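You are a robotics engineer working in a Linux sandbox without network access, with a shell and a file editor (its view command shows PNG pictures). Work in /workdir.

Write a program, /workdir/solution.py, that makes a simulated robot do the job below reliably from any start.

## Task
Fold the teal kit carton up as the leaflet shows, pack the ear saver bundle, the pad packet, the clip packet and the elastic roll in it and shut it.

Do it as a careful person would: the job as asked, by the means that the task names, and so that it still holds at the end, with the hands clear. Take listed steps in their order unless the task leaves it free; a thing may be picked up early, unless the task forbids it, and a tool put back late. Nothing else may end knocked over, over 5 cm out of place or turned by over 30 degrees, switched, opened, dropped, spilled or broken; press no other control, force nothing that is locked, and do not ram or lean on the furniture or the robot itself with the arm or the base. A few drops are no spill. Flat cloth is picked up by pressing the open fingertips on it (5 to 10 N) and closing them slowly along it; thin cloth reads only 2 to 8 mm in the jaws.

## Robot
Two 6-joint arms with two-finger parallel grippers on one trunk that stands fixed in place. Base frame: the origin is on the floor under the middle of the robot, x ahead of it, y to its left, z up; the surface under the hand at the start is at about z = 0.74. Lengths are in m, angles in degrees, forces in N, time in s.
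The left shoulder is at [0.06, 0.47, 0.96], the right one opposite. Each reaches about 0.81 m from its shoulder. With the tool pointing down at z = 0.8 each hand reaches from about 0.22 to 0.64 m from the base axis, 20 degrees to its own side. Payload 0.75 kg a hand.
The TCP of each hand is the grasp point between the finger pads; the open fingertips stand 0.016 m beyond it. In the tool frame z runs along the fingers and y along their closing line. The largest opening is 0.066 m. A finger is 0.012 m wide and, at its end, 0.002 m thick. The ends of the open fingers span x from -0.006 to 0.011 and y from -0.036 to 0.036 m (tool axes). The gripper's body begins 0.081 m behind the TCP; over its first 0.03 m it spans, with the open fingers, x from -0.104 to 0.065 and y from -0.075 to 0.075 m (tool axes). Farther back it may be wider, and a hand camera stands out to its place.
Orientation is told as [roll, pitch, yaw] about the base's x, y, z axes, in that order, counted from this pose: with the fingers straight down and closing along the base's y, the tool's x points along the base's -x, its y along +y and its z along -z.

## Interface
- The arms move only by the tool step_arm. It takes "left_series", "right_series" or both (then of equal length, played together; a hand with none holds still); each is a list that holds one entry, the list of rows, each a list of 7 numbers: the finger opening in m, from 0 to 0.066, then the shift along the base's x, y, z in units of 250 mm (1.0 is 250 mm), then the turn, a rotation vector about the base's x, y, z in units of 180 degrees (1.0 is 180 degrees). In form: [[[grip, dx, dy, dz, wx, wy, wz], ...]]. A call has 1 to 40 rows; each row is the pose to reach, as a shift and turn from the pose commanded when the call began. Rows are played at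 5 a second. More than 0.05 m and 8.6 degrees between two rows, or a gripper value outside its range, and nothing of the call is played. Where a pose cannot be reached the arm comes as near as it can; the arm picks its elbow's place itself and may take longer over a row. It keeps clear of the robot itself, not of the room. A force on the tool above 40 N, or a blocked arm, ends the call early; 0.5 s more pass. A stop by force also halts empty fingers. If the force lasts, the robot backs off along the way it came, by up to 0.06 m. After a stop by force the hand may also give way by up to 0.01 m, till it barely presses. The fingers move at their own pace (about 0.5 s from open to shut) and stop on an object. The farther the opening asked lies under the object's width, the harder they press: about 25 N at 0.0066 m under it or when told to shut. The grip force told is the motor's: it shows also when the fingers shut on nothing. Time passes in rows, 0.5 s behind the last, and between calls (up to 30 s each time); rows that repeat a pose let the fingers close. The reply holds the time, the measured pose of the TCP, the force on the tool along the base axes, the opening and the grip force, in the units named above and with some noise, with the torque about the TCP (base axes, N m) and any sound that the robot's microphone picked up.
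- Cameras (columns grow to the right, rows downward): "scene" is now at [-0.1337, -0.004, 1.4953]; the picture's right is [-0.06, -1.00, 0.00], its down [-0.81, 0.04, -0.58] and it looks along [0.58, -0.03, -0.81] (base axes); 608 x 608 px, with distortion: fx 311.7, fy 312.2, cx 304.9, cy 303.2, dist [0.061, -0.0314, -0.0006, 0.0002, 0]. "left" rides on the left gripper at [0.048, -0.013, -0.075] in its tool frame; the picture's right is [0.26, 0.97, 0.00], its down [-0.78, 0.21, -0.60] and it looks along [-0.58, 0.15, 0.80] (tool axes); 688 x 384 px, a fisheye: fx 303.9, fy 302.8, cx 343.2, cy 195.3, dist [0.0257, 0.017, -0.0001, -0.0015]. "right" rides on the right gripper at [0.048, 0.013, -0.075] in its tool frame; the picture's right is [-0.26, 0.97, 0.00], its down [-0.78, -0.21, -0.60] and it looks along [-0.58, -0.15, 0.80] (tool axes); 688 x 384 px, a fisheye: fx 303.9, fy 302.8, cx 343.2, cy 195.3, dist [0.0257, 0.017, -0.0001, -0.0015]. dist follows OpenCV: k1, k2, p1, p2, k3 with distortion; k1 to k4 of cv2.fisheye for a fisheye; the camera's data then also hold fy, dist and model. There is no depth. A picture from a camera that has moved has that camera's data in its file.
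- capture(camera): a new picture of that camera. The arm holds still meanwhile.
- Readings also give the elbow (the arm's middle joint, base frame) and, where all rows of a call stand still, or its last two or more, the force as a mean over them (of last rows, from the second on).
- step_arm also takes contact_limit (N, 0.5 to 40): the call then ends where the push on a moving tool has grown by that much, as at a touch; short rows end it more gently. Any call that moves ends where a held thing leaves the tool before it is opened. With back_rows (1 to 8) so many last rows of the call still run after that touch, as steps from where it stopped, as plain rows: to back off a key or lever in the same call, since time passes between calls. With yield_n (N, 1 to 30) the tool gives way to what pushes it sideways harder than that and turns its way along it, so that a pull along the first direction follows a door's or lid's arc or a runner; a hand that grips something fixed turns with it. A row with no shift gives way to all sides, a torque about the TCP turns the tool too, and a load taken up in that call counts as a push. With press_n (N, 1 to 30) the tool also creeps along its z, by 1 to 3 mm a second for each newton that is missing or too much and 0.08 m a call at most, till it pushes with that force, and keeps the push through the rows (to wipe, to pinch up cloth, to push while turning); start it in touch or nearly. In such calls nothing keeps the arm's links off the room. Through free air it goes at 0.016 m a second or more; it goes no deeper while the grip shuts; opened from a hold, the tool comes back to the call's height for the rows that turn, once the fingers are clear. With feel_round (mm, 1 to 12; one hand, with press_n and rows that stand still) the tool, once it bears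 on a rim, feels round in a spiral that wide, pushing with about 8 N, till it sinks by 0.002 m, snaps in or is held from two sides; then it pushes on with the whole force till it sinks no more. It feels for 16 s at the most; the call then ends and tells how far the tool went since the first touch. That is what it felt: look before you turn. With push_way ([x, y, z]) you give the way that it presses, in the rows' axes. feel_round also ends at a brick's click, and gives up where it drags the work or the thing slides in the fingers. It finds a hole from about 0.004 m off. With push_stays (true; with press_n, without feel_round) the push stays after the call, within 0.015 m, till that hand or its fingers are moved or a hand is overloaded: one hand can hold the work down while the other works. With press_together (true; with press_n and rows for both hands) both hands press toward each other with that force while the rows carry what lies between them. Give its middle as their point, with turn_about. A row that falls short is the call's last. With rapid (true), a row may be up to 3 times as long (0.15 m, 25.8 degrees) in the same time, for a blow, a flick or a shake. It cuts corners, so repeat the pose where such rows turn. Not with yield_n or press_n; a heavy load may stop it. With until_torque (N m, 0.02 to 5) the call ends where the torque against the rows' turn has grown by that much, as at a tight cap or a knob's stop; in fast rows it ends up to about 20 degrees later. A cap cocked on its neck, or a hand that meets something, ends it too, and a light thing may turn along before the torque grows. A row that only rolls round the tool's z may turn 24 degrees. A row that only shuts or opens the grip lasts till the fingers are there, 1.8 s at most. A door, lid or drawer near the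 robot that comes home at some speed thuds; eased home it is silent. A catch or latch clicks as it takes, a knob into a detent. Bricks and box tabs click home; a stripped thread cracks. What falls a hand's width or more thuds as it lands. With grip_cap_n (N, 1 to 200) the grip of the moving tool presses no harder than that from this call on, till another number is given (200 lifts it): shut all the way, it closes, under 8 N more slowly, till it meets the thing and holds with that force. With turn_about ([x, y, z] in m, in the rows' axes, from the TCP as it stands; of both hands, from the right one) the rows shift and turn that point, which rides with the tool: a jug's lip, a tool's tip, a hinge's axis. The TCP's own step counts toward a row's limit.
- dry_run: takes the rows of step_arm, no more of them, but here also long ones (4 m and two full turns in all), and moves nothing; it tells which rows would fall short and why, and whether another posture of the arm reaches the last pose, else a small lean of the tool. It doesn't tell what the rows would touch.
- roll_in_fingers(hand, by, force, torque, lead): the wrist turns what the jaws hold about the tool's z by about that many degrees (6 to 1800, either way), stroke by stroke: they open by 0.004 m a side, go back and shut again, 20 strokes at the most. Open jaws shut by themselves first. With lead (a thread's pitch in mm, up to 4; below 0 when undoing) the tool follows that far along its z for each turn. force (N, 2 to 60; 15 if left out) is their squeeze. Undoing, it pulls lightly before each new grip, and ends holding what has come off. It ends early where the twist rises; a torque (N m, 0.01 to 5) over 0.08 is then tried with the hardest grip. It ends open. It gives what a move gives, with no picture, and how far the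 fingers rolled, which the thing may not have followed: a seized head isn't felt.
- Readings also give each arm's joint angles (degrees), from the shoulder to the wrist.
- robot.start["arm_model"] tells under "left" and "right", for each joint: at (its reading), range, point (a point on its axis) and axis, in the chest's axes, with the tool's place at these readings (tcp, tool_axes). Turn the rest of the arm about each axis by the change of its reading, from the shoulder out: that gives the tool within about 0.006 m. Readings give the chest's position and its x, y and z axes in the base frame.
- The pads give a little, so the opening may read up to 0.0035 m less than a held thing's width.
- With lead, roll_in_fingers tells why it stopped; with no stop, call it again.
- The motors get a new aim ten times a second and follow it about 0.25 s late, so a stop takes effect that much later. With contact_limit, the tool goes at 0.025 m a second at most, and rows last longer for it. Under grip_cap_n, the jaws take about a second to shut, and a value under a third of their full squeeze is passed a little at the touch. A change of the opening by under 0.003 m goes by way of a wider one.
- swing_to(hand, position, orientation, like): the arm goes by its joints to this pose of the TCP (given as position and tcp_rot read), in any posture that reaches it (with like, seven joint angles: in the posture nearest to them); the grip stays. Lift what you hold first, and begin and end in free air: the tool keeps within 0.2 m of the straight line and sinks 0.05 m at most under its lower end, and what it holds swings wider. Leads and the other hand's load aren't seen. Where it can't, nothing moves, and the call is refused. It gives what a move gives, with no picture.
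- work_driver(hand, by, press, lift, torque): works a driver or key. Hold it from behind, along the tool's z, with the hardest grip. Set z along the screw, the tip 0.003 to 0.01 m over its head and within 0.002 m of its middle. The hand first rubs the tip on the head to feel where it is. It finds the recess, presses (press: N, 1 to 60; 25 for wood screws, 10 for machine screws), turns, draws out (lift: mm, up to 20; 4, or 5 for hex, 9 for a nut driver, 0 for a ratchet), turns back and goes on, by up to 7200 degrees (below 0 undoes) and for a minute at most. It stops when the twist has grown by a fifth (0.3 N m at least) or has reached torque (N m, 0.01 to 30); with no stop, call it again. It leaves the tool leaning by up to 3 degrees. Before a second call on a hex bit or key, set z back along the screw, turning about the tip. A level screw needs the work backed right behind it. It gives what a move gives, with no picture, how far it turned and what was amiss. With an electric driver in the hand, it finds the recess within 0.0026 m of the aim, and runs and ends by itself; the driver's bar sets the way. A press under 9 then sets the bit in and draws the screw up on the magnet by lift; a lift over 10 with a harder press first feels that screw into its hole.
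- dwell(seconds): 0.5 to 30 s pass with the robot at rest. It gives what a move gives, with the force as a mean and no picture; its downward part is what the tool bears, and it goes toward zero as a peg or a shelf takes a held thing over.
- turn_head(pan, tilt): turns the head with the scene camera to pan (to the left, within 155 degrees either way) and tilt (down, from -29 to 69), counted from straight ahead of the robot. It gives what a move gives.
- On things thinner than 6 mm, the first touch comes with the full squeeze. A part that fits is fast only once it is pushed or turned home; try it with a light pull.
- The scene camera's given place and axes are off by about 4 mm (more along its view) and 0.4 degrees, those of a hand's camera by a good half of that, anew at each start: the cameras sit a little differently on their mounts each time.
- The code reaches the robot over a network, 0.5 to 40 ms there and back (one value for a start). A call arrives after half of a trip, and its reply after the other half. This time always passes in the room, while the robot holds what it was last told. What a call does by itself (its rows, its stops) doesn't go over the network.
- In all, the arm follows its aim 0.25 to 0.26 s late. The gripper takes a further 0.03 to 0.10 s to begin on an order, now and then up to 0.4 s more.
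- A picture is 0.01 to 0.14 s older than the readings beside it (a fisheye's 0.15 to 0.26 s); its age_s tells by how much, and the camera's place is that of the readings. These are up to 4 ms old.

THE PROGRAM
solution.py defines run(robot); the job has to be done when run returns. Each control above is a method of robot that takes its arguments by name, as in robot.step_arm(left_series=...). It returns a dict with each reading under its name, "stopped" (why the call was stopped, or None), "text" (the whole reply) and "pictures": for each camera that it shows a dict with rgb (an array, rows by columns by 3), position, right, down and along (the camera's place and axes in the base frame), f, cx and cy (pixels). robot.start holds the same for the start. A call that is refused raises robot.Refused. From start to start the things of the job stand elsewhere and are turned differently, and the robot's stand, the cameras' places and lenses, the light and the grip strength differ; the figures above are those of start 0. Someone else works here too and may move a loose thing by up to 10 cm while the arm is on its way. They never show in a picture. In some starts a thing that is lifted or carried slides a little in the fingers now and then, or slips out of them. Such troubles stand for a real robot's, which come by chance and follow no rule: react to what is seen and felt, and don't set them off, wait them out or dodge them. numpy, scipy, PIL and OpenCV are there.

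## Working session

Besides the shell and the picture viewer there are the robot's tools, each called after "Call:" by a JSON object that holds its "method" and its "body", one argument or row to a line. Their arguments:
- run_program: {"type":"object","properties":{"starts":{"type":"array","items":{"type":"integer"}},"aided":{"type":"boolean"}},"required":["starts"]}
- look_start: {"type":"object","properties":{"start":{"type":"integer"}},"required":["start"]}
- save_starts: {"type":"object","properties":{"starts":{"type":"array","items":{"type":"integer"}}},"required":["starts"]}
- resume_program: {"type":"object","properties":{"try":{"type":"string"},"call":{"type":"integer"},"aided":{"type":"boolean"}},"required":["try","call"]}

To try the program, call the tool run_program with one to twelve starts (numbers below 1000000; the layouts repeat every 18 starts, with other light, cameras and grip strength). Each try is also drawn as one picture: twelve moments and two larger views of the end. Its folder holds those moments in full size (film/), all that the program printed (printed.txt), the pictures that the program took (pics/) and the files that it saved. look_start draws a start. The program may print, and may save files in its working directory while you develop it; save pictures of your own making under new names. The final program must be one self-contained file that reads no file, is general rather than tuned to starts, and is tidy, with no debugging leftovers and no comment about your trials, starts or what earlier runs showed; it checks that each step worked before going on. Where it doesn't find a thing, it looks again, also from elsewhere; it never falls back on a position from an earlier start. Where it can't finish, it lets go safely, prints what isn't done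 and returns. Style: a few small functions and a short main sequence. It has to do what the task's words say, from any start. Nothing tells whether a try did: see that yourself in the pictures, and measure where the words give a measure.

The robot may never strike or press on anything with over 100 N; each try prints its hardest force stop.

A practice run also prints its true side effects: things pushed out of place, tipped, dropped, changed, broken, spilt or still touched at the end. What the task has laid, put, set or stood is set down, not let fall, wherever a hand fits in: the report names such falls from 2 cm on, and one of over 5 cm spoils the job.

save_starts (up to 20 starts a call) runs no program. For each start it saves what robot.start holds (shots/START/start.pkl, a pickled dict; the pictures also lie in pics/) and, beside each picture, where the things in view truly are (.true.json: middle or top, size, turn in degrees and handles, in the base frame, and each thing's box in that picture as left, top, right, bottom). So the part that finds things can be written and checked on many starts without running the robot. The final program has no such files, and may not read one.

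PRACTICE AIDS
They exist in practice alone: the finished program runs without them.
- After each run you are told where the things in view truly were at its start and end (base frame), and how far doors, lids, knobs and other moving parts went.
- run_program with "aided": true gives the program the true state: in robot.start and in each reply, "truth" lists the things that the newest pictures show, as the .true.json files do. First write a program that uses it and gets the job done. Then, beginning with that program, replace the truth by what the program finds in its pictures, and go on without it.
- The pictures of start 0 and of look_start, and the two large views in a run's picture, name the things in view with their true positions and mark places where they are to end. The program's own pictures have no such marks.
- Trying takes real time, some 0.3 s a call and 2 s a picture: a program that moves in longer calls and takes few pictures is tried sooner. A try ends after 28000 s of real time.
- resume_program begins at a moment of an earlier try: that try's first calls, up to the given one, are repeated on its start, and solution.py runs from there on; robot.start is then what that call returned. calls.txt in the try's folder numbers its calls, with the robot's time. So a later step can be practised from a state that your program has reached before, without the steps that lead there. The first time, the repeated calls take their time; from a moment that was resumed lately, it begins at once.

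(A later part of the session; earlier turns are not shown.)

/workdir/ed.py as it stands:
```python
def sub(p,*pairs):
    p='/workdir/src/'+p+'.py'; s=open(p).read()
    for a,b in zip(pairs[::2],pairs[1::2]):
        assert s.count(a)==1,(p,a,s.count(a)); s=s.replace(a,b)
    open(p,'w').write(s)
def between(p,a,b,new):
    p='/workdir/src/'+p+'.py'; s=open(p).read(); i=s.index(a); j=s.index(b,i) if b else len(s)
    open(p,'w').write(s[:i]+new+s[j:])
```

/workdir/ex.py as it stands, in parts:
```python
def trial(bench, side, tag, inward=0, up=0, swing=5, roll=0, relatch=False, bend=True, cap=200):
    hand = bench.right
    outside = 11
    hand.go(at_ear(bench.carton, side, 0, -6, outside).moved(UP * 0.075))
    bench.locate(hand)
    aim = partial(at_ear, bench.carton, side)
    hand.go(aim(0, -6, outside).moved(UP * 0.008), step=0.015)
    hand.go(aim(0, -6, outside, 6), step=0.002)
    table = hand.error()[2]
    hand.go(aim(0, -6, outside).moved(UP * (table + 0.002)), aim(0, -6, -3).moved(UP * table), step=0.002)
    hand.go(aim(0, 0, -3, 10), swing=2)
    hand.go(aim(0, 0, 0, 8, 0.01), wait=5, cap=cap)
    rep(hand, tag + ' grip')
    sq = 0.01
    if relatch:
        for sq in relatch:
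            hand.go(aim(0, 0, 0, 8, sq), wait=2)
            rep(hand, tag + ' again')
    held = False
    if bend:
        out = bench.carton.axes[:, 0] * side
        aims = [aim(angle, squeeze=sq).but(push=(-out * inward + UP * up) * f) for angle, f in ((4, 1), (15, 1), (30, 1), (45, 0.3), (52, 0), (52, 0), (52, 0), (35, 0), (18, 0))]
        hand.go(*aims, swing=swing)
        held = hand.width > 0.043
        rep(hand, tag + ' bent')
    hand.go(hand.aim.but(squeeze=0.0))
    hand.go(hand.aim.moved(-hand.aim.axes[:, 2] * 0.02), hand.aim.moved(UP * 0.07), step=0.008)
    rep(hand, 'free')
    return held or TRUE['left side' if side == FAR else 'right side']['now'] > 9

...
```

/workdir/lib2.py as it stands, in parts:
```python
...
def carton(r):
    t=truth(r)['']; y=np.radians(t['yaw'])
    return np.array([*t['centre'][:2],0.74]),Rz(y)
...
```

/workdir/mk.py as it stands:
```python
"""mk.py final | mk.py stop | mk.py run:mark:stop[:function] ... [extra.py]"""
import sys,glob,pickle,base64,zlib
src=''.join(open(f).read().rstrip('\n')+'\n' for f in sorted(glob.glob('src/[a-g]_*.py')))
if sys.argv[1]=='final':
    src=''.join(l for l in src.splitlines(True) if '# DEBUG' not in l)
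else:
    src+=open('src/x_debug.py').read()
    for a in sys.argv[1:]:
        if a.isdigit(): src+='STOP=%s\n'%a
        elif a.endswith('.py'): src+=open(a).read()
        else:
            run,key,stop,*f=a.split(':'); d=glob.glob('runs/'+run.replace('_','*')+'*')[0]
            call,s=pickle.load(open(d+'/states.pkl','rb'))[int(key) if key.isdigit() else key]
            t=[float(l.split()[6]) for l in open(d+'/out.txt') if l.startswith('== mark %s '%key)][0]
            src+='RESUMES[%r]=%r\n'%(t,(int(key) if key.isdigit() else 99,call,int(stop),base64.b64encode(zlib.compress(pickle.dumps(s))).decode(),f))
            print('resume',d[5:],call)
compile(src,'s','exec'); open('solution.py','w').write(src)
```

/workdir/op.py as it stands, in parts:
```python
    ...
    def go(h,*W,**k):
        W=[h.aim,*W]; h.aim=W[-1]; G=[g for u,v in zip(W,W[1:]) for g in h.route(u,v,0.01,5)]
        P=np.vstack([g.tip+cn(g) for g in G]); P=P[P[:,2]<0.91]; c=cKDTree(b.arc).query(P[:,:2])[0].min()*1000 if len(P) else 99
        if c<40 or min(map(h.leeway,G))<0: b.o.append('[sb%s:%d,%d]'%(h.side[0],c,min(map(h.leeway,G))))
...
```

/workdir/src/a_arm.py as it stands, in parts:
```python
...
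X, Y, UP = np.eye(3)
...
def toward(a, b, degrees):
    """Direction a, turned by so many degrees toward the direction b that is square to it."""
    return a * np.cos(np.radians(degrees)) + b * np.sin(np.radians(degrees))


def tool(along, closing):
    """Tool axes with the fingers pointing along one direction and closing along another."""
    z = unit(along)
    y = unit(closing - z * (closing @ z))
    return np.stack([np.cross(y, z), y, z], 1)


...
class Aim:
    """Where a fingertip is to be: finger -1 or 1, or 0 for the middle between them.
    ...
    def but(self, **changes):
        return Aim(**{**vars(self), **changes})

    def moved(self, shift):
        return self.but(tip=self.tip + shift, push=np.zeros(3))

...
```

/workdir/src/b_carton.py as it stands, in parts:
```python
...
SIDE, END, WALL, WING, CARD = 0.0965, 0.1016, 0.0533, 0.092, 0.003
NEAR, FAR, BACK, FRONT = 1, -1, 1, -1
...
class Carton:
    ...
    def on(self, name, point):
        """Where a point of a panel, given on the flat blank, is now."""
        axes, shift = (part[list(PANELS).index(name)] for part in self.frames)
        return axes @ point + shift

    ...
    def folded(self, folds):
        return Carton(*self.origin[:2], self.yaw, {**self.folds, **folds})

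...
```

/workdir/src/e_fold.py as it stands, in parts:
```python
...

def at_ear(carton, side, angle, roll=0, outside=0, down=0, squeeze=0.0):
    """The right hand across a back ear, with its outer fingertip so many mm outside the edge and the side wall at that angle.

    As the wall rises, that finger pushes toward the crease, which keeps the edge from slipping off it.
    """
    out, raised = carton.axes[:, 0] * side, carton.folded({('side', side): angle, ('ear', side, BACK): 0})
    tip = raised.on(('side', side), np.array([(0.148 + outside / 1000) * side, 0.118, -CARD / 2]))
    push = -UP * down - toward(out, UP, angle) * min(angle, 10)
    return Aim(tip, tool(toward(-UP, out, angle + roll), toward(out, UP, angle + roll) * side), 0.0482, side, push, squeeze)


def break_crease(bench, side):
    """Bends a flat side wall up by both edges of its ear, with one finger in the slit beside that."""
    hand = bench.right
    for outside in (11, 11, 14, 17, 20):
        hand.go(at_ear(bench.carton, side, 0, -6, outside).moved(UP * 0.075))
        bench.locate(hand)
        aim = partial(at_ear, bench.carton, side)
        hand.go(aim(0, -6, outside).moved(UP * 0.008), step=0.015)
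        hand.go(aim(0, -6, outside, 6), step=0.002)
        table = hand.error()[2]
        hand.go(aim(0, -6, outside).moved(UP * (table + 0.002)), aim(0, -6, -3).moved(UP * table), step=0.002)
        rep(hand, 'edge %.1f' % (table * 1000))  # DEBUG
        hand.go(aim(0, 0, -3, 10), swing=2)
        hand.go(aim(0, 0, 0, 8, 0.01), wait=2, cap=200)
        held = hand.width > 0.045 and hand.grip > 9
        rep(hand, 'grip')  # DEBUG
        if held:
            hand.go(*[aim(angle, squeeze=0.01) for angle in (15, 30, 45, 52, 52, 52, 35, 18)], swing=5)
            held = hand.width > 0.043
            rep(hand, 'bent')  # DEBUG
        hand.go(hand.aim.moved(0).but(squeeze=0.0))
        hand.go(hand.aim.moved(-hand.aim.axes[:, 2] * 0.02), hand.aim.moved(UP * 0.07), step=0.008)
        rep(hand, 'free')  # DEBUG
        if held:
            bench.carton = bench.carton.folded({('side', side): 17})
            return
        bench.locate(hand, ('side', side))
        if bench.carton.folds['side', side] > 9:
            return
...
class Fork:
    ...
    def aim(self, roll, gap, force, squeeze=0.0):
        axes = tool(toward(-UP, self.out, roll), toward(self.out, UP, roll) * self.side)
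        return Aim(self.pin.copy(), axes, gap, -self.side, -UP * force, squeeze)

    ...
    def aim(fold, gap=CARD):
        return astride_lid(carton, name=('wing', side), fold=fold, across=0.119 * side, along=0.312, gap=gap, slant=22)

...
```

Call:
{"method": "resume_program", "body": {
  "try": "117_start367",
  "call": 53,
  "aided": true
}}

```text
start 367: the program ran to its end; ended at 236 s after 92 calls; force stops 1, the hardest at 40 N; side effects: kit box is still touched; picture: runs/118_start367/film.png
truly, at the start (base frame, m): teal kit carton middle [0.392, -0.112, 0.741], turned 157.0 degrees; ear saver bundle middle [0.268, 0.258, 0.75], turned 41.0 degrees; teal kit carton inside top [0.392, -0.113, 0.743], turned 157.0 degrees; pad packet middle [0.545, 0.148, 0.751], turned -6.0 degrees; clip packet middle [0.456, 0.219, 0.751], turned -101.0 degrees; elastic roll middle [0.308, 0.144, 0.75], turned 180.0 degrees; shield visor middle [0.499, 0.49, 0.82], turned -93.0 degrees; teal kit carton inner wall middle [0.465, 0.061, 0.741], turned to 0.0 degrees (shut 90.0, open 0.0); wide pad middle [0.245, 0.38, 0.749], turned -85.0 degrees; teal kit carton right side middle [0.279, -0.064, 0.741], turned to 0.0 degrees (shut 90.0, open 0.0); teal kit carton wall top middle [0.454, 0.034, 0.741], turned to -0.0 degrees (shut 90.0, open 0.0); teal kit carton right front ear middle [0.329, 0.054, 0.741], turned to -0.0 degrees (shut 90.0, open 0.0); chin guard middle [0.391, 0.49, 0.747], turned -88.0 degrees; teal kit carton front wall middle [0.442, 0.006, 0.741], turned to -0.0 degrees (shut 90.0, open 0.0); teal kit carton right back ear middle [0.229, -0.182, 0.741], turned to 0.0 degrees (shut 90.0, open 0.0); wide pad middle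 [0.245, 0.45, 0.749], turned -88.0 degrees
truly, at the end (base frame, m): teal kit carton middle [0.428, -0.145, 0.741], turned 176.0 degrees; ear saver bundle middle [0.268, 0.258, 0.75], turned 41.0 degrees; teal kit carton inside top [0.427, -0.147, 0.743], turned 176.0 degrees; pad packet middle [0.545, 0.148, 0.751], turned -6.0 degrees; clip packet middle [0.456, 0.219, 0.751], turned -101.0 degrees; elastic roll middle [0.298, 0.159, 0.75], turned 140.0 degrees; teal kit carton front wall middle [0.437, -0.017, 0.742], turned to 0.6 degrees (shut 90.0, open 0.0); teal kit carton wall top middle [0.439, 0.013, 0.742], turned to -0.0 degrees (shut 90.0, open 0.0); teal kit carton left back ear middle [0.538, -0.281, 0.752], turned to 0.3 degrees (shut 90.0, open 0.0); teal kit carton inner wall middle [0.442, 0.042, 0.742], turned to -0.0 degrees (shut 90.0, open 0.0); teal kit carton right front ear middle [0.315, -0.009, 0.747], turned to 0.1 degrees (shut 90.0, open 0.0); teal kit carton left front ear middle [0.557, -0.027, 0.753], turned to 1.1 degrees (shut 90.0, open 0.0); teal kit carton right side middle [0.305, -0.136, 0.747], turned to 12.9 degrees (shut 90.0, open 0.0); teal kit carton left side middle [0.548, -0.154, 0.752], turned to 23.5 degrees (shut 90.0, open 0.0); teal kit carton back wall middle [0.418, -0.273, 0.742], turned to 0.0 degrees (shut 90.0, open 0.0); teal kit carton left lid wing middle [0.521, -0.408, 0.742], turned to 0.1 degrees (shut 90.0, open 0.0)
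truly, parts that move: teal kit carton inner wall turns from 90 (shut) to 0 (open) degrees: 0 at the start, 0 to 0 on the way, -0 at the end; teal kit carton right side turns from 90 (shut) to 0 (open) degrees: 0 at the start, 0 to 18 on the way, 12.9 at the end; teal kit carton wall top turns from 90 (shut) to 0 (open) degrees: -0 at the start, -0 to -0 on the way, -0 at the end; teal kit carton right front ear turns from 90 (shut) to 0 (open) degrees: -0 at the start, -0 to 0.1 on the way, 0.1 at the end; teal kit carton front wall turns from 90 (shut) to 0 (open) degrees: -0 at the start, -0 to 1 on the way, 0.6 at the end; teal kit carton right back ear turns from 90 (shut) to 0 (open) degrees: 0 at the start, -0.3 to 5.2 on the way, 1.2 at the end; teal kit carton lid turns from 90 (shut) to 0 (open) degrees: 0 at the start, 0 to 0.2 on the way, -0 at the end; teal kit carton lid flap turns from 90 (shut) to 0 (open) degrees: 0 at the start, 0 to 0 on the way, 0 at the end
```

```bash
cd /workdir; d=$(ls -d runs/* | sort | tail -1); echo $d; sed -n '/mark p/,$p' $d/out.txt | grep -v -E ' see | free ' | sed -E 's/\(right hand\): the//' | cut -c1-90
```

```text
runs/118_start367
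== mark p call 89 t 128.8 
97 11 in16d12 grip r e0,-1,0 F2 g46.7/10 
STOP 27 stopped in row 12  held thing left the tool; the commanded pose
102 11 in16d12 bent r e1,0,1 F0 g38.9/0 rs=3 C432,-146,741/175/0
112 11 in22d20 grip r e0,-1,-1 F2 g46.7/9 
STOP 31 stopped in row 21  held thing left the tool; the commanded pose
117 11 in22d20 bent r e2,-1,-1 F-3 g39.1/1 rs=13 rbe=4 C430,-146,742/175/0
127 11 in16d12 grip r e-3,-2,-2 F4 g46.7/10 
STOP 29 stopped in row 15  held thing left the tool; the commanded pose
132 11 in16d12 bent r e0,-1,1 F0 g38.4/0 ls=9 
142 11 in22d20 grip r e-3,-3,-2 F5 g46.5/10 C428,-146,742/175/0
143 11 in22d20 bent r e-2,1,-2 F-2 g46.5/11 ls=24 lbe=-2 
```

```bash
cd /workdir; python3 - <<'EOF'
from ed import *
between('e_fold','def at_ear(','def break_crease(','''def at_ear(carton, side, angle, roll=0, outside=0, down=0, squeeze=0.0, inward=0):
    """The right hand across a back ear, with its outer fingertip so many mm outside the edge and the side wall at that angle."""
    out, raised = carton.axes[:, 0] * side, carton.folded({('side', side): angle, ('ear', side, BACK): 0})
    tip = raised.on(('side', side), np.array([(0.148 + outside / 1000) * side, 0.118, -CARD / 2]))
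    axes = tool(toward(-UP, out, angle + roll), toward(out, UP, angle + roll) * side)
    return Aim(tip, axes, 0.0482, side, -UP * down - out * inward, squeeze)


# A side wall's angle and the hand's push, both down and inward, which keeps the edge from slipping off the outer finger.
FIRST_BEND = [(4, 19), (15, 19), (30, 19), (45, 8), *[(52, 2)] * 3, (35, 0), (18, 0)]


''')
sub('e_fold',"hand.go(*[aim(angle, squeeze=0.01) for angle in (15, 30, 45, 52, 52, 52, 35, 18)], swing=5)","hand.go(*[aim(angle, down=push, squeeze=0.01, inward=push) for angle, push in FIRST_BEND], swing=5)",
"hand.go(hand.aim.moved(0).but(squeeze=0.0))","hand.go(hand.aim.but(squeeze=0.0))")
EOF
python3 mk.py 4; python3 op.py 114_start32; sed -n '/mark 2/,/mark 3/p;/mark 9/,/mark 10/p' runs/117_start363/out.txt | grep -B5 -A2 -E "not seen|mismatch" | cut -c1-100
```

```text
114 328 paL10:58 elL0:61 clL0:99 eaI12:35/e paI12:58 clI12:99 elI12:52 4s
114 325 eaL0:50/4 paR0:99 elL0:71 paL0:50//s clL0:72 eaI12:34/8 paI12:54 clI12:99 elI12:71 5s
   ear  275,180/-90 s0.46 err -2,3/0 z10
move pad packet left yaw 4 roll 10 lean 0 to 0.470 0.160 -90
   pad  472,33/4 s0.46 err -2,5/0 z11
62 at part l e3,-3,18 F10 g66.0/0 
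63 carried l e4,-4,14 F3 g0.0/11 
  part not seen
   pad  478,90/0 s0.40 err -3,4/-1 z11
move pad packet left yaw 0 roll 0 lean 0 to 0.475 0.160 -90
--
   elas 365,175/320 s0.58 err -3,2/0 z10
418 at part l e0,-1,1 F-2 g65.7/0 
420 carried l e0,2,2 F0 g48.7/16 
  follow [0.001 0.    0.   ]
   elas 336,-10/-90 s0.65 err -1,-1/0 z13
mismatch 0.020
430 see 375,-15/179.1 err 1,3/0.1 rfe=80(90)
== mark 10 call 431 t 854.2 C374,-18,741/179/0
```

Call:
{"method": "run_program", "body": {
  "starts": [367,366,368,360],
  "aided": true
}}

```text
start 367: the program ran to its end; ended at 306 s after 181 calls; force stops 2, the hardest at 40 N; side effects: none; picture: runs/119_start367/film.png
truly, at the start (base frame, m): teal kit carton middle [0.392, -0.112, 0.741], turned 157.0 degrees; ear saver bundle middle [0.268, 0.258, 0.75], turned 41.0 degrees; teal kit carton inside top [0.392, -0.113, 0.743], turned 157.0 degrees; pad packet middle [0.545, 0.148, 0.751], turned -6.0 degrees; clip packet middle [0.456, 0.219, 0.751], turned -101.0 degrees; elastic roll middle [0.308, 0.144, 0.75], turned 180.0 degrees; shield visor middle [0.499, 0.49, 0.82], turned -93.0 degrees; teal kit carton inner wall middle [0.465, 0.061, 0.741], turned to 0.0 degrees (shut 90.0, open 0.0); wide pad middle [0.245, 0.38, 0.749], turned -85.0 degrees; teal kit carton right side middle [0.279, -0.064, 0.741], turned to 0.0 degrees (shut 90.0, open 0.0); teal kit carton wall top middle [0.454, 0.034, 0.741], turned to -0.0 degrees (shut 90.0, open 0.0); teal kit carton right front ear middle [0.329, 0.054, 0.741], turned to -0.0 degrees (shut 90.0, open 0.0); chin guard middle [0.391, 0.49, 0.747], turned -88.0 degrees; teal kit carton front wall middle [0.442, 0.006, 0.741],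 turned to -0.0 degrees (shut 90.0, open 0.0); teal kit carton right back ear middle [0.229, -0.182, 0.741], turned to 0.0 degrees (shut 90.0, open 0.0); wide pad middle [0.245, 0.45, 0.749], turned -88.0 degrees
truly, at the end (base frame, m): teal kit carton middle [0.379, -0.125, 0.741], turned 180.0 degrees; ear saver bundle middle [0.268, 0.258, 0.75], turned 41.0 degrees; teal kit carton inside top [0.379, -0.127, 0.743], turned 180.0 degrees; pad packet middle [0.545, 0.148, 0.751], turned -6.0 degrees; clip packet middle [0.456, 0.219, 0.751], turned -101.0 degrees; elastic roll middle [0.299, 0.159, 0.75], turned 140.0 degrees; teal kit carton left side middle [0.478, -0.125, 0.768], turned to 83.8 degrees (shut 90.0, open 0.0); teal kit carton left back ear middle [0.479, -0.253, 0.768], turned to -2.2 degrees (shut 90.0, open 0.0); teal kit carton left front ear middle [0.48, 0.002, 0.768], turned to -1.9 degrees (shut 90.0, open 0.0); teal kit carton back wall middle [0.378, -0.253, 0.742], turned to 0.0 degrees (shut 90.0, open 0.0); teal kit carton front wall middle [0.379, 0.003, 0.742], turned to 0.2 degrees (shut 90.0, open 0.0); leaflet middle [0.719, -0.234, 0.873], turned -105.0 degrees; wide pad middle [0.245, 0.38, 0.749], turned -85.0 degrees; wide pad middle [0.245, 0.45, 0.749], turned -88.0 degrees; teal kit carton wall top middle [0.379, 0.033, 0.742], turned to -0.1 degrees (shut 90.0, open 0.0); teal kit carton right side middle [0.28, -0.125, 0.768], turned to 85.7 degrees (shut 90.0, open 0.0)
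truly, parts that move: teal kit carton inner wall turns from 90 (shut) to 0 (open) degrees: 0 at the start, 0 to 0 on the way, -0 at the end; teal kit carton right side turns from 90 (shut) to 0 (open) degrees: 0 at the start, -0.1 to 149 on the way, 85.7 at the end; teal kit carton wall top turns from 90 (shut) to 0 (open) degrees: -0 at the start, -0.1 to -0 on the way, -0.1 at the end; teal kit carton right front ear turns from 90 (shut) to 0 (open) degrees: -0 at the start, -31.6 to 1.1 on the way, -13.9 at the end; teal kit carton front wall turns from 90 (shut) to 0 (open) degrees: -0 at the start, -0 to 1.2 on the way, 0.2 at the end; teal kit carton right back ear turns from 90 (shut) to 0 (open) degrees: 0 at the start, -32 to 6.5 on the way, -14.2 at the end; teal kit carton lid turns from 90 (shut) to 0 (open) degrees: 0 at the start, 0 to 0.3 on the way, -0 at the end; teal kit carton lid flap turns from 90 (shut) to 0 (open) degrees: 0 at the start, 0 to 0 on the way, 0 at the end

start 366: the program ran to its end; ended at 307 s after 177 calls; force stops 0; side effects: none; picture: runs/119_start366/film.png
truly, at the start (base frame, m): teal kit carton middle [0.304, -0.138, 0.741], turned -179.0 degrees; ear saver bundle middle [0.243, 0.178, 0.75], turned -84.0 degrees; teal kit carton inside top [0.304, -0.14, 0.743], turned -179.0 degrees; pad packet middle [0.487, 0.204, 0.751], turned -149.0 degrees; clip packet middle [0.389, 0.292, 0.751], turned 84.0 degrees; elastic roll middle [0.558, 0.021, 0.75], turned 102.0 degrees; teal kit carton left side middle [0.427, -0.136, 0.741], turned to 0.0 degrees (shut 90.0, open 0.0); teal kit carton back wall middle [0.306, -0.267, 0.741], turned to -0.0 degrees (shut 90.0, open 0.0); teal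 kit carton front wall middle [0.301, -0.01, 0.741], turned to -0.0 degrees (shut 90.0, open 0.0); teal kit carton right side middle [0.18, -0.14, 0.741], turned to -0.0 degrees (shut 90.0, open 0.0); teal kit carton left back ear middle [0.429, -0.264, 0.741], turned to 0.0 degrees (shut 90.0, open 0.0); teal kit carton wall top middle [0.301, 0.02, 0.741], turned to -0.0 degrees (shut 90.0, open 0.0); teal kit carton left front ear middle [0.424, -0.009, 0.741], turned to -0.0 degrees (shut 90.0, open 0.0); teal kit carton inner wall middle [0.3, 0.049, 0.741], turned to 0.0 degrees (shut 90.0, open 0.0); teal kit carton right back ear middle [0.183, -0.268, 0.741], turned to 0.0 degrees (shut 90.0, open 0.0); teal kit carton right front ear middle [0.178, -0.013, 0.741], turned to -0.0 degrees (shut 90.0, open 0.0)
truly, at the end (base frame, m): teal kit carton middle [0.377, -0.116, 0.741], turned -179.0 degrees; ear saver bundle middle [0.243, 0.178, 0.75], turned -84.0 degrees; teal kit carton inside top [0.377, -0.118, 0.743], turned -179.0 degrees; pad packet middle [0.485, 0.204, 0.751], turned -150.0 degrees; clip packet middle [0.389, 0.292, 0.751], turned 84.0 degrees; elastic roll middle [0.536, 0.158, 0.75], turned 53.0 degrees; teal kit carton left side middle [0.476, -0.115, 0.768], turned to 83.7 degrees (shut 90.0, open 0.0); teal kit carton left back ear middle [0.479, -0.242, 0.768], turned to -2.3 degrees (shut 90.0, open 0.0); teal kit carton left front ear middle [0.476, 0.013, 0.768], turned to -2.1 degrees (shut 90.0, open 0.0); teal kit carton back wall middle [0.378, -0.244, 0.742], turned to 0.0 degrees (shut 90.0, open 0.0); teal kit carton front wall middle [0.375, 0.012, 0.742], turned to 0.2 degrees (shut 90.0, open 0.0); wide pad middle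 [0.245, 0.38, 0.749], turned -85.0 degrees; wide pad middle [0.245, 0.45, 0.749], turned -88.0 degrees; leaflet middle [0.704, -0.268, 0.873], turned -99.0 degrees; teal kit carton wall top middle [0.375, 0.042, 0.742], turned to -0.0 degrees (shut 90.0, open 0.0); teal kit carton right side middle [0.277, -0.117, 0.768], turned to 83.9 degrees (shut 90.0, open 0.0)
truly, parts that move: teal kit carton left side turns from 90 (shut) to 0 (open) degrees: 0 at the start, -0.1 to 143.6 on the way, 83.7 at the end; teal kit carton back wall turns from 90 (shut) to 0 (open) degrees: -0 at the start, -2.5 to 0.1 on the way, 0 at the end; teal kit carton front wall turns from 90 (shut) to 0 (open) degrees: -0 at the start, -0 to 1.5 on the way, 0.2 at the end; teal kit carton right side turns from 90 (shut) to 0 (open) degrees: -0 at the start, -0 to 146.4 on the way, 83.9 at the end; teal kit carton left back ear turns from 90 (shut) to 0 (open) degrees: 0 at the start, -16.6 to 4.9 on the way, -2.3 at the end; teal kit carton wall top turns from 90 (shut) to 0 (open) degrees: -0 at the start, -0 to 0.1 on the way, -0 at the end; teal kit carton left front ear turns from 90 (shut) to 0 (open) degrees: -0 at the start, -16.3 to 0.8 on the way, -2.1 at the end; teal kit carton inner wall turns from 90 (shut) to 0 (open) degrees: 0 at the start, 0 to 0.1 on the way, 0 at the end

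start 368: the program ran to its end; ended at 437 s after 248 calls; force stops 2, the hardest at 42 N; side effects: none; picture: runs/119_start368/film.png
truly, at the start (base frame, m): teal kit carton middle [0.487, -0.317, 0.741], turned -175.0 degrees; ear saver bundle middle [0.326, 0.026, 0.75], turned 69.0 degrees; teal kit carton inside top [0.487, -0.319, 0.743], turned -175.0 degrees; pad packet middle [0.435, 0.163, 0.751], turned -114.0 degrees; clip packet middle [0.591, 0.047, 0.751], turned 133.0 degrees; elastic roll middle [0.506, 0.036, 0.75], turned 82.0 degrees; teal kit carton right side middle [0.364, -0.328, 0.741], turned to 0.0 degrees (shut 90.0, open 0.0); teal kit carton right front ear middle [0.354, -0.201, 0.741], turned to -0.0 degrees (shut 90.0, open 0.0); teal kit carton front wall middle [0.476, -0.189, 0.741], turned to -0.0 degrees (shut 90.0, open 0.0); teal kit carton wall top middle [0.474, -0.16, 0.741], turned to -0.0 degrees (shut 90.0, open 0.0); teal kit carton right back ear middle [0.375, -0.455, 0.741], turned to 0.0 degrees (shut 90.0, open 0.0); teal kit carton inner wall middle [0.471, -0.13, 0.741], turned to 0.0 degrees (shut 90.0, open 0.0); wide pad middle [0.295, 0.23, 0.749], turned -85.0 degrees; teal kit carton back wall middle [0.498, -0.445, 0.741], turned to -0.0 degrees (shut 90.0, open 0.0); teal kit carton left side middle [0.61, -0.307, 0.741], turned to 0.0 degrees (shut 90.0, open 0.0); teal kit carton left front ear middle [0.599, -0.18, 0.741], turned to -0.0 degrees (shut 90.0, open 0.0)
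truly, at the end (base frame, m): teal kit carton middle [0.376, -0.121, 0.741], turned 180.0 degrees; ear saver bundle middle [0.355, 0.212, 0.75], turned 89.0 degrees; teal kit carton inside top [0.376, -0.122, 0.743], turned 180.0 degrees; pad packet middle [0.425, 0.173, 0.751], turned -16.0 degrees; clip packet middle [0.571, 0.117, 0.751], turned 90.0 degrees; elastic roll middle [0.297, 0.164, 0.75], turned -19.0 degrees; teal kit carton left side middle [0.475, -0.121, 0.768], turned to 84.6 degrees (shut 90.0, open 0.0); teal kit carton left back ear middle [0.478, -0.248, 0.768], turned to -7.0 degrees (shut 90.0, open 0.0); teal kit carton left front ear middle [0.478, 0.006, 0.768], turned to -6.7 degrees (shut 90.0, open 0.0); teal kit carton back wall middle [0.375, -0.249, 0.742], turned to 0.0 degrees (shut 90.0, open 0.0); teal kit carton front wall middle [0.376, 0.008, 0.742], turned to 0.3 degrees (shut 90.0, open 0.0); wide pad middle [0.295, 0.37, 0.749], turned -94.0 degrees; wide pad middle [0.295, 0.44, 0.749], turned -87.0 degrees; temple pad middle [0.35, 0.43, 0.749], turned -93.0 degrees; temple pad middle [0.35, 0.365, 0.749], turned -86.0 degrees; teal kit carton wall top middle [0.376, 0.038, 0.742], turned to -0.1 degrees (shut 90.0, open 0.0)
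truly, parts that move: teal kit carton right side turns from 90 (shut) to 0 (open) degrees: 0 at the start, -0.1 to 149.1 on the way, 85 at the end; teal kit carton right front ear turns from 90 (shut) to 0 (open) degrees: -0 at the start, -31.1 to 0.5 on the way, -12.8 at the end; teal kit carton front wall turns from 90 (shut) to 0 (open) degrees: -0 at the start, -0 to 0.8 on the way, 0.3 at the end; teal kit carton wall top turns from 90 (shut) to 0 (open) degrees: -0 at the start, -0.1 to -0 on the way, -0.1 at the end; teal kit carton right back ear turns from 90 (shut) to 0 (open) degrees: 0 at the start, -31.6 to 1 on the way, -13.2 at the end; teal kit carton inner wall turns from 90 (shut) to 0 (open) degrees: 0 at the start, -0.1 to 0 on the way, -0.1 at the end; teal kit carton back wall turns from 90 (shut) to 0 (open) degrees: -0 at the start, -0.9 to 0.2 on the way, 0 at the end; teal kit carton left side turns from 90 (shut) to 0 (open) degrees: 0 at the start, 0 to 145.3 on the way, 84.6 at the end

start 360: the program ran to its end; ended at 311 s after 173 calls; force stops 0; side effects: none; picture: runs/119_start360/film.png
truly, at the start (base frame, m): teal kit carton middle [0.444, -0.228, 0.741], turned 170.0 degrees; ear saver bundle middle [0.297, 0.033, 0.75], turned 141.0 degrees; teal kit carton inside top [0.444, -0.23, 0.743], turned 170.0 degrees; pad packet middle [0.518, 0.07, 0.751], turned 31.0 degrees; clip packet middle [0.508, 0.167, 0.751], turned -26.0 degrees; elastic roll middle [0.254, 0.193, 0.75], turned -111.0 degrees; teal kit carton right side middle [0.323, -0.206, 0.741], turned to 0.0 degrees (shut 90.0, open 0.0); teal kit carton right front ear middle [0.346, -0.081, 0.741], turned to -0.0 degrees (shut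 90.0, open 0.0); teal kit carton front wall middle [0.467, -0.102, 0.741], turned to -0.0 degrees (shut 90.0, open 0.0); wide pad middle [0.245, 0.28, 0.749], turned -85.0 degrees; teal kit carton wall top middle [0.473, -0.073, 0.741], turned to -0.0 degrees (shut 90.0, open 0.0); teal kit carton right back ear middle [0.3, -0.332, 0.741], turned to 0.0 degrees (shut 90.0, open 0.0); teal kit carton inner wall middle [0.478, -0.044, 0.741], turned to 0.0 degrees (shut 90.0, open 0.0); teal kit carton back wall middle [0.421, -0.354, 0.741], turned to -0.0 degrees (shut 90.0, open 0.0); wide pad middle [0.245, 0.35, 0.749], turned -88.0 degrees; shield visor middle [0.499, 0.391, 0.82], turned -93.0 degrees
truly, at the end (base frame, m): teal kit carton middle [0.385, -0.121, 0.741], turned -179.0 degrees; ear saver bundle middle [0.307, 0.183, 0.75], turned 89.0 degrees; teal kit carton inside top [0.385, -0.123, 0.743], turned -179.0 degrees; pad packet middle [0.438, 0.195, 0.751], turned -89.0 degrees; clip packet middle [0.508, 0.167, 0.751], turned -26.0 degrees; elastic roll middle [0.254, 0.193, 0.75], turned -111.0 degrees; teal kit carton left side middle [0.484, -0.119, 0.768], turned to 84.1 degrees (shut 90.0, open 0.0); teal kit carton left back ear middle [0.489, -0.246, 0.768], turned to -3.5 degrees (shut 90.0, open 0.0); teal kit carton left front ear middle [0.483, 0.009, 0.768], turned to -3.4 degrees (shut 90.0, open 0.0); teal kit carton back wall middle [0.388, -0.249, 0.742], turned to 0.0 degrees (shut 90.0, open 0.0); leaflet middle [0.719, -0.234, 0.873], turned -89.0 degrees; temple pad middle [0.3, 0.415, 0.749], turned -86.0 degrees; teal kit carton front wall middle [0.382, 0.007, 0.742], turned to 0.3 degrees (shut 90.0, open 0.0); wide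 pad middle [0.245, 0.42, 0.749], turned -94.0 degrees; temple pad middle [0.3, 0.48, 0.749], turned -93.0 degrees; wide pad middle [0.245, 0.35, 0.749], turned -88.0 degrees
truly, parts that move: teal kit carton right side turns from 90 (shut) to 0 (open) degrees: 0 at the start, -0.1 to 148.8 on the way, 85.6 at the end; teal kit carton right front ear turns from 90 (shut) to 0 (open) degrees: -0 at the start, -29.8 to 0.4 on the way, -11.7 at the end; teal kit carton front wall turns from 90 (shut) to 0 (open) degrees: -0 at the start, -0 to 0.6 on the way, 0.3 at the end; teal kit carton wall top turns from 90 (shut) to 0 (open) degrees: -0 at the start, -0.1 to -0 on the way, -0.1 at the end; teal kit carton right back ear turns from 90 (shut) to 0 (open) degrees: 0 at the start, -30.3 to 1.3 on the way, -11.9 at the end; teal kit carton inner wall turns from 90 (shut) to 0 (open) degrees: 0 at the start, -0.1 to 0 on the way, -0.1 at the end; teal kit carton back wall turns from 90 (shut) to 0 (open) degrees: -0 at the start, -0.8 to 0.1 on the way, 0 at the end; teal kit carton right lid wing turns from 90 (shut) to 0 (open) degrees: 0 at the start, 0 to 0.2 on the way, 0.2 at the end
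```

```bash
cd /workdir; for d in runs/119_start*; do echo "== $d"; grep -E 'move|close look|not seen|carried l| bent r| grip r|STOP|mark 4|FAIL|Trace| rest r' $d/out.txt | sed -E 's/\(right hand\): the//' | cut -c1-80; done; python3 mk.py 117_347:9:10
```

```text
== runs/119_start360
move ear saver bundle left yaw -40 roll 0 lean 0 to 0.305 0.180 -90
47 carried l e0,1,-4 F-6 g23.1/16 
move pad packet left yaw 34 roll 10 lean 0 to 0.435 0.190 -90
59 carried l e1,0,-3 F-2 g48.5/13 
  close look False
105 grip r e-3,-2,-1 F5 g46.2/28 C428,-143,742/179/0
106 bent r e-1,3,-1 F-2 g46.5/28 lbe=-3 ls=17 
116 grip r e0,0,0 F-1 g46.2/32 
117 bent r e2,0,-1 F-3 g46.2/32 rs=17 rbe=-2 
STOP 20 stopped in row 6  held thing left the tool; the commanded pose 
145 rest r e0,0,-2 F-3 g60.4/0 rs=86 rfe=-12 rbe=-12 C392,-153,741/180/0
169 rest r e0,-1,-5 F-3 g60.1/0 lfe=-3 lbe=-4 ls=84 C385,-121,741/181/0
== mark 4 call 173 t 311.3 
== runs/119_start366
move elastic roll left yaw 320 roll 0 lean 30 to 0.540 0.145 -90
46 carried l e0,0,0 F-1 g49.0/16 
90 grip r e-3,-2,-1 F4 g46.6/16 C422,-139,742/179/0
STOP 29 stopped in row 22  held thing left the tool; the commanded pose
95 bent r e0,-1,1 F0 g37.8/0 ls=18 
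107 grip r e0,0,-1 F0 g46.6/17 
STOP 29 stopped in row 20  held thing left the tool; the commanded pose
112 bent r e2,0,1 F1 g37.7/0 rs=16 C425,-139,741/180/0
STOP 19 stopped in row 7  held thing left the tool; the commanded pose 
142 rest r e-1,-1,0 F-4 g59.6/0 rs=85 rbe=-9 rfe=-9 C386,-151,741/179/0
STOP 12 stopped in row 3  held thing left the tool; the commanded pose 
STOP 13 stopped in row 6  held thing left the tool; the commanded pose 
173 rest r e0,1,0 F0 g59.9/0 ls=84 lbe=-2 lfe=-2 C377,-116,741/181/0
== mark 4 call 177 t 306.6 
== runs/119_start367
move elastic roll left yaw 310 roll 0 lean 0 to 0.295 0.160 -90
46 carried l e0,0,0 F-1 g48.5/14 
STOP 14 stopped in row 4  force on the tool passed its limit at 40 N (t
STOP 14 stopped in row 7  force on the tool passed its limit at 40 N (t
98 grip r e-3,-2,-1 F7 g46.5/18 C425,-147,741/173/0
STOP 29 stopped in row 20  held thing left the tool; the commanded pose
103 bent r e-2,1,-1 F-1 g38.4/1 ls=16 
115 grip r e1,-1,0 F5 g46.5/17 
STOP 30 stopped in row 20  held thing left the tool; the commanded pose
120 bent r e3,-1,-1 F-3 g39.1/1 rs=12 rbe=4 
STOP 18 stopped in row 7  held thing left the tool; the commanded pose 
150 rest r e0,0,-1 F-3 g59.6/0 rs=86 rfe=-14 rbe=-14 C384,-159,742/178/0
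STOP 9 stopped in row 9  held thing left the tool; the commanded pose 
177 rest r e-1,0,1 F-2 g60.5/0 lfe=-2 ls=84 lbe=-2 C379,-125,741/180/0
== mark 4 call 181 t 306.3 
== runs/119_start368
move ear saver bundle left yaw 250 roll 0 lean 0 to 0.355 0.210 -90
47 carried l e0,0,-3 F-4 g23.2/13 
move clip packet left yaw -50 roll 0 lean 30 to 0.570 0.110 -90
59 carried l e0,0,2 F0 g38.8/14 
  close look False
move elastic roll left yaw 370 roll 14 lean 0 to 0.295 0.160 -90
73 carried l e0,1,-3 F-5 g51.6/14 
move pad packet left yaw 248 roll 0 lean 0 to 0.425 0.170 -15
  close look False
87 carried l e0,0,-1 F-3 g46.6/13 
131 grip r e-3,0,3 F6 g38.0/1 
143 grip r e-2,-2,0 F4 g46.4/28 C418,-147,741/182/0
144 bent r e-2,1,0 F-1 g46.4/28 ls=17 lbe=-3 
154 grip r e1,-1,0 F1 g46.3/32 
155 bent r e3,1,0 F-4 g46.3/33 rs=17 rbe=-2 C422,-144,742/183/0
STOP 11 stopped in row 4  held thing left the tool; the commanded pose 
186 rest r e0,0,0 F-1 g59.8/0 rs=86 rfe=-13 rbe=-13 C382,-156,741/178/0
STOP 19 stopped in row 7  held thing left the tool; the commanded pose 
STOP 16 stopped in row 11  force on the tool passed its limit at 42 N (
213 rest r e1,0,0 F0 g32.0/0 ls=26 C405,-154,742/177/0
STOP 11 stopped in row 6  force on the tool passed its limit at 40 N (t
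226 rest r e0,-1,3 F-1 g65.6/0 ls=28 C396,-155,742/177/0
244 rest r e-1,-1,0 F-1 g60.0/0 ls=85 lfe=-7 lbe=-7 C376,-121,741/180/0
== mark 4 call 248 t 437.1 
resume 117_start347 363
```

```bash
cd /workdir && ls runs | tail -8 && cat src/f_pack.py && cat src/g_main.py
```

```text
117_start372
117_start373
117_start374
118_start367
119_start360
119_start366
119_start367
119_start368


# ---------------------------------------------------------------- moving the parts

SQUARE = np.stack(np.meshgrid(np.linspace(-0.5, 0.5, 11), np.linspace(-0.5, 0.5, 9), 0), -1).reshape(-1, 3)
HAND_CORNERS = np.array([(x, y * side, -z) for side in (-1, 1) for x, y, z in [
    (22, 50, 50), (-22, 50, 50), (22, 62, 75), (-22, 62, 75), (66, 8, 86), (66, 25, 86), (45, 55, 90), (25, 78, 97), (0, 78, 97),
    (-25, 78, 97), (-45, 59, 97), (-65, 40, 97), (-85, 30, 97), (-104, 15, 97), (50, 15, 160), (-50, 15, 160)]]) / 1000
PACKING_LEANS = 12, 18, 0
Room = namedtuple('Room', 'hand outside wish floor leans', defaults=(0.0, (0, 10, -12, 20, 30, -24, 40)))


def crowding(chart, part, places, margin, fingers=True):
    """How much of a map's marks the part would cover at each place, with a margin and the fingers at its sides."""
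    points = SQUARE * (part.length + 2 * margin, part.width + 2 * margin, 0)
    if fingers:
        points = np.r_[points, SQUARE * (5 * margin, part.width + 0.016 + 3.3 * margin, 0)]
    return marked(chart, places[..., None, :] + points @ turn(UP, part.yaw).T).mean(-1)


def others(bench, part):
    return drawn(other.outlines()[0] for other in bench.parts.values() if other.name != part.name)


def grip_on(part, lean, roll=0.0):
    """The hand across the part, heading along its yaw."""
    gap = min(0.066, part.width + 0.02)
    height = 0.005 + abs(np.radians(roll)) * gap / 2.4
    return Aim(part.middle + UP * height, leaning(toward(X, Y, part.yaw), lean) @ turn(X, roll), gap)


def corners(aim, ample=1.0):
    return HAND_CORNERS * (ample, ample, 1) @ aim.axes.T


def best_grip(bench, hand, part, lean, wary):
    """The part, turned as that hand best takes it at that lean, and the hand's sideways lean; or None."""
    crowd, costs, most = others(bench, part), {}, np.degrees(0.008 / part.width)
    for taken, roll in product(part.symmetries(), np.array([0, -1, 1, -1.5, 1.5]) * most):
        grip = grip_on(taken, lean, roll)
        if bench.clutter.leaves_room(grip.tip, corners(grip), wary):
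            costs[taken, roll] = (abs(grip.joints(hand.side)[5]) + 10 * abs(roll) + 15000 * taken.width
                                  + 2000 * crowding(crowd, taken, part.middle, 0.008))
    return next(((taken, roll) for taken, roll in sorted(costs, key=costs.get) if hand.can_reach(grip_on(taken, lean, roll))), None)


def best_place(bench, part, lean, room):
    """The part as it would lie at the best free place in the room, or None."""
    stride = 1 if room.floor else 2
    places = np.pad(GRID[::stride, ::stride][~room.outside[::stride, ::stride]], [(0, 0), (0, 1)], constant_values=TABLE)
    crowd, costs = others(bench, part) | bench.clutter.plain, {}
    for yaw in np.arange(-30, 136, 15) * (-1 if room.hand is bench.left else 1):
        placed, free = part._replace(yaw=yaw), places
        for now_or_later in (lean, PACKING_LEANS[0]):
            free = free[bench.clutter.leaves_room(free, corners(grip_on(placed, now_or_later), 1.1))]
        free = free[crowding(room.outside, placed, free, 0.01 if room.floor else 0.013, room.floor) == 0]
        free = free[crowding(crowd, placed, free, 0.001 if room.floor else 0.005) == 0]
        cost = np.linalg.norm(free - room.wish.middle, axis=1) + crowding(crowd, placed, free, 0.008) / 4
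        for (x, y, _), value in zip(free, cost + 0.08 * abs(np.sin(np.radians(yaw - room.wish.yaw)))):
            costs[placed._replace(x=x, y=y)] = value
    easy = (placed for placed in sorted(costs, key=costs.get) if room.hand.leeway(grip_on(placed, lean)) > 0)
    return next((placed for placed in islice(easy, 0, 60, 12) if room.hand.can_reach(grip_on(placed, lean))), None)


def plan_move(bench, parts, rooms):
    """The first move that can be made of one of these parts into one of these rooms."""
    for part, room in ((part, room(bench, part)) for part in parts for room in rooms):
        if abs(room.hand.other.aim.tip[1]) < 0.35:
            bench.stand_by(room.hand.other)
        for wary, lean in product((True, False), room.leans):
            grip = best_grip(bench, room.hand, part, lean, wary)
            placed = grip and best_place(bench, grip[0], lean, room)
            if placed:
                return room.hand, *grip, lean, placed, room.floor
    raise Failed(f'there is no way to move the {parts[0].name}')


def clear_way(bench, hand, start, goal):
    """The lowest way to the goal that keeps the hand off the clutter: it turns on the way, at the end or at the start."""
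    def free(aim, wary=True):
        return bench.clutter.leaves_room(aim.tip, np.r_[corners(aim), np.outer((-0.03, 0.03), aim.axes[:, 1])], wary)

    wary = free(start) and free(goal)
    for height in (0, 0.04, 0.08, 0.12):
        first, last = start.moved(UP * height), goal.moved(UP * height)
        for between in (last, last.but(axes=first.axes), first.but(axes=last.axes)):
            aims = hand.route(first, between, 0.03, 20) + hand.route(between, last, 0.03, 20)
            if all(hand.leeway(aim) > -3 and free(aim, wary) for aim in aims):
                return first, between, last, goal
    return start.moved(UP * 0.04), goal.moved(UP * 0.04), goal


def look_at(bench, hand, part, lean, roll):
    """The part as the hand's camera shows it from a little behind, where there is room, or else from close above; or None."""
    grip = grip_on(part, lean, roll).but(gap=0.066)
    above = grip.moved(UP * 0.08)
    behind = above.moved(-toward(X, Y, part.yaw) * max(0.0, 0.02 + 0.075 * np.radians(lean)))
    room = bench.clutter.leaves_room(behind.tip, corners(behind, 1.15))
    hand.go(*clear_way(bench, hand, hand.aim, behind if room else above))
    seen = room and find_part(part, bench.view(hand), 0.04)
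    if not seen:
        say('  close look', room)  # DEBUG
        hand.go(above, grip.moved(UP * (0.06 - lean / 1600)))
        seen = find_part(part, bench.view(hand), 0.04)
        hand.go(above)
    report_part(bench, seen)  # DEBUG
    return seen


def carry(bench, hand, start, goal, height):
    way = clear_way(bench, hand, start.moved(UP * height), goal.moved(UP * height))
    hand.go(*[aim.but(gap=0.0) for aim in way], step=0.018)


def follow_carton(bench, hand, goal):
    """A goal in the carton, shifted to where that now lies; None if it is out of sight or out of reach."""
    found = find_carton(turned(bench.carton, 24), [bench.view(), bench.view(hand)])
    if not found or abs(found.yaw - bench.carton.yaw) > 5:
        return None
    shifted = goal.moved(found.origin - bench.carton.origin)
    say('  follow', (shifted.tip - goal.tip).round(3))  # DEBUG
    return shifted if found.distance(bench.carton) < 0.01 or hand.can_reach(shifted) else None


def holds(hand, part):
    return abs(hand.width - part.width) < 0.012


def take(bench, hand, part, grip):
    """Shuts the fingers on the part; tells whether they hold it, and the long one by its middle."""
    hand.go(grip.moved(UP * 0.06), grip, step=0.012)
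    rep(hand, 'at part')  # DEBUG
    hand.shut(16)
    return holds(hand, part) and (not part.long or lies_there(part, bench.view(hand)))


def deliver(bench, hand, placed, lean, floor):
    """Carries the held part to its place and lowers it; returns it as it lies there, or None if it slipped or was put back."""
    grip, height = hand.aim, 0.068 if floor else 0.032
    goal = grip_on(placed, lean).but(tip=placed.middle + UP * (grip.tip[2] - TABLE + floor), gap=0.0)
    carry(bench, hand, grip, goal, height)
    rep(hand, 'carried')  # DEBUG
    if holds(hand, placed) and floor:
        planned, goal = goal, follow_carton(bench, hand, goal) or grip
        carry(bench, hand, planned, goal, height)
    if not holds(hand, placed):
        return None
    hand.go(goal, step=0.01)
    return None if goal is grip else placed._replace(x=goal.tip[0], y=goal.tip[1])


def move(bench, hand, part, roll, lean, placed, floor):
    """Looks at the part from close by, takes it and sets it down as planned; afterwards the bench knows where it lies."""
    say('move', part.name, hand.side, 'yaw %.0f roll %.0f lean %d to %.3f %.3f %d' % (part.yaw, roll, lean, *placed[4:]))  # DEBUG
    seen = look_at(bench, hand, part, lean, roll)
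    if seen and np.linalg.norm(seen.middle - part.middle) < 0.015 and abs(seen.yaw - part.yaw) < 10:
        delivered = take(bench, hand, seen, grip_on(seen, lean, roll)) and deliver(bench, hand, placed, lean, floor)
        hand.open(min(0.066, max(hand.width, part.width) + 0.01))
        hand.rise(0.06)
        seen = look_at(bench, hand, delivered or seen, lean, 0.0 if delivered else roll)
    if seen:
        bench.parts[part.name] = seen
    else:
        bench.stand_by(hand)
        bench.find(part)


def halfway(bench, part):
    """The table between the hands."""
    return Room(bench.right, ~drawn([rectangle(0.26, 0.22) + (0.35, 0.1, 0)]), part._replace(x=0.32, y=0.1, yaw=90))


def aside(bench, part):
    """The table to the left of where the carton is folded."""
    x, y = np.moveaxis(GRID, -1, 0)
    free = (y > np.select([abs(x - 0.37) < 0.035, x > 0.535], [0.135, 0.06], 0.105)) & (y < 0.4) & (x < 0.62)
    return Room(bench.left, ~free, part._replace(x=np.clip(part.x, 0.28, 0.48), y=0.16, yaw=90))


def inside(bench, part):
    carton, (across, along, yaw) = bench.carton, SLOTS[part.name]
    x, y, _ = carton.at(across, along, 0)
    floor = drawn([carton.origin + rectangle(2 * SIDE - CARD, 2 * SIDE - 2 * CARD) @ carton.axes.T])
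    return Room(bench.left, ~floor, part._replace(x=x, y=y, yaw=carton.yaw + yaw), CARD, PACKING_LEANS)


def not_yet(bench, room):
    return [part for part in bench.parts.values() if crowding(room(bench, part).outside, part, part.middle, 0.005, False)]


def make_room(bench):
    """Moves those parts aside that lie where the carton is to be folded: the long one first, then the farthest."""
    for _ in range(16):
        waiting = not_yet(bench, aside)
        if not waiting:
            return bench.stand_by(bench.left)
        waiting.sort(key=lambda part: (not part.long, -np.linalg.norm(part.middle - SHOULDER['left'])))
        move(bench, *plan_move(bench, waiting, (aside, halfway)))
    raise Failed('the parts could not be moved aside')


def pack(bench):
    for _ in range(20):
        waiting = not_yet(bench, inside)
        if not waiting:
            return
        move(bench, *plan_move(bench, waiting, (inside, aside, halfway)))
        if bench.locate(bench.left) > 0.015 or bench.carton.distance(PACKING_PLACE) > 0.045:
            bring(bench, PACKING_PLACE, 0.025)
            bench.stand_by()
            for kind in KIT:
                bench.find(kind)
    raise Failed('the parts could not be put in')


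# ---------------------------------------------------------------- the job

STEPS = [('find the blank', get_bearings), ('find the parts', survey_table), ('make room', make_room),
         ('fold the sides', fold_sides), ('fold the ears', fold_ears), ('roll the front wall', roll_front_wall),
         ('lock its tabs', lock_tabs), ('raise the back wall', raise_back_wall), ('fold the wings and the flap', fold_lid),
         ('pack the parts', pack), ('shut the lid', shut_lid)]


def let_go(bench):
    for hand in bench.hands:
        with suppress(Failed, bench.robot.Refused):
            hand.take_stock()
            hand.open(min(0.066, hand.width + 0.02))
            hand.go(hand.aim.moved(-hand.aim.axes[:, 2] * 0.1))


def run(robot):
    bench = Bench(robot)
    for done, (_, step) in enumerate(STEPS):
        try:
            step(bench)
        except (Failed, robot.Refused) as trouble:
            let_go(bench)
            print(f'Stopped: {trouble}. Not done: {", ".join(name for name, _ in STEPS[done:])}.')
            return
    print('The carton is folded, packed and shut.')
```

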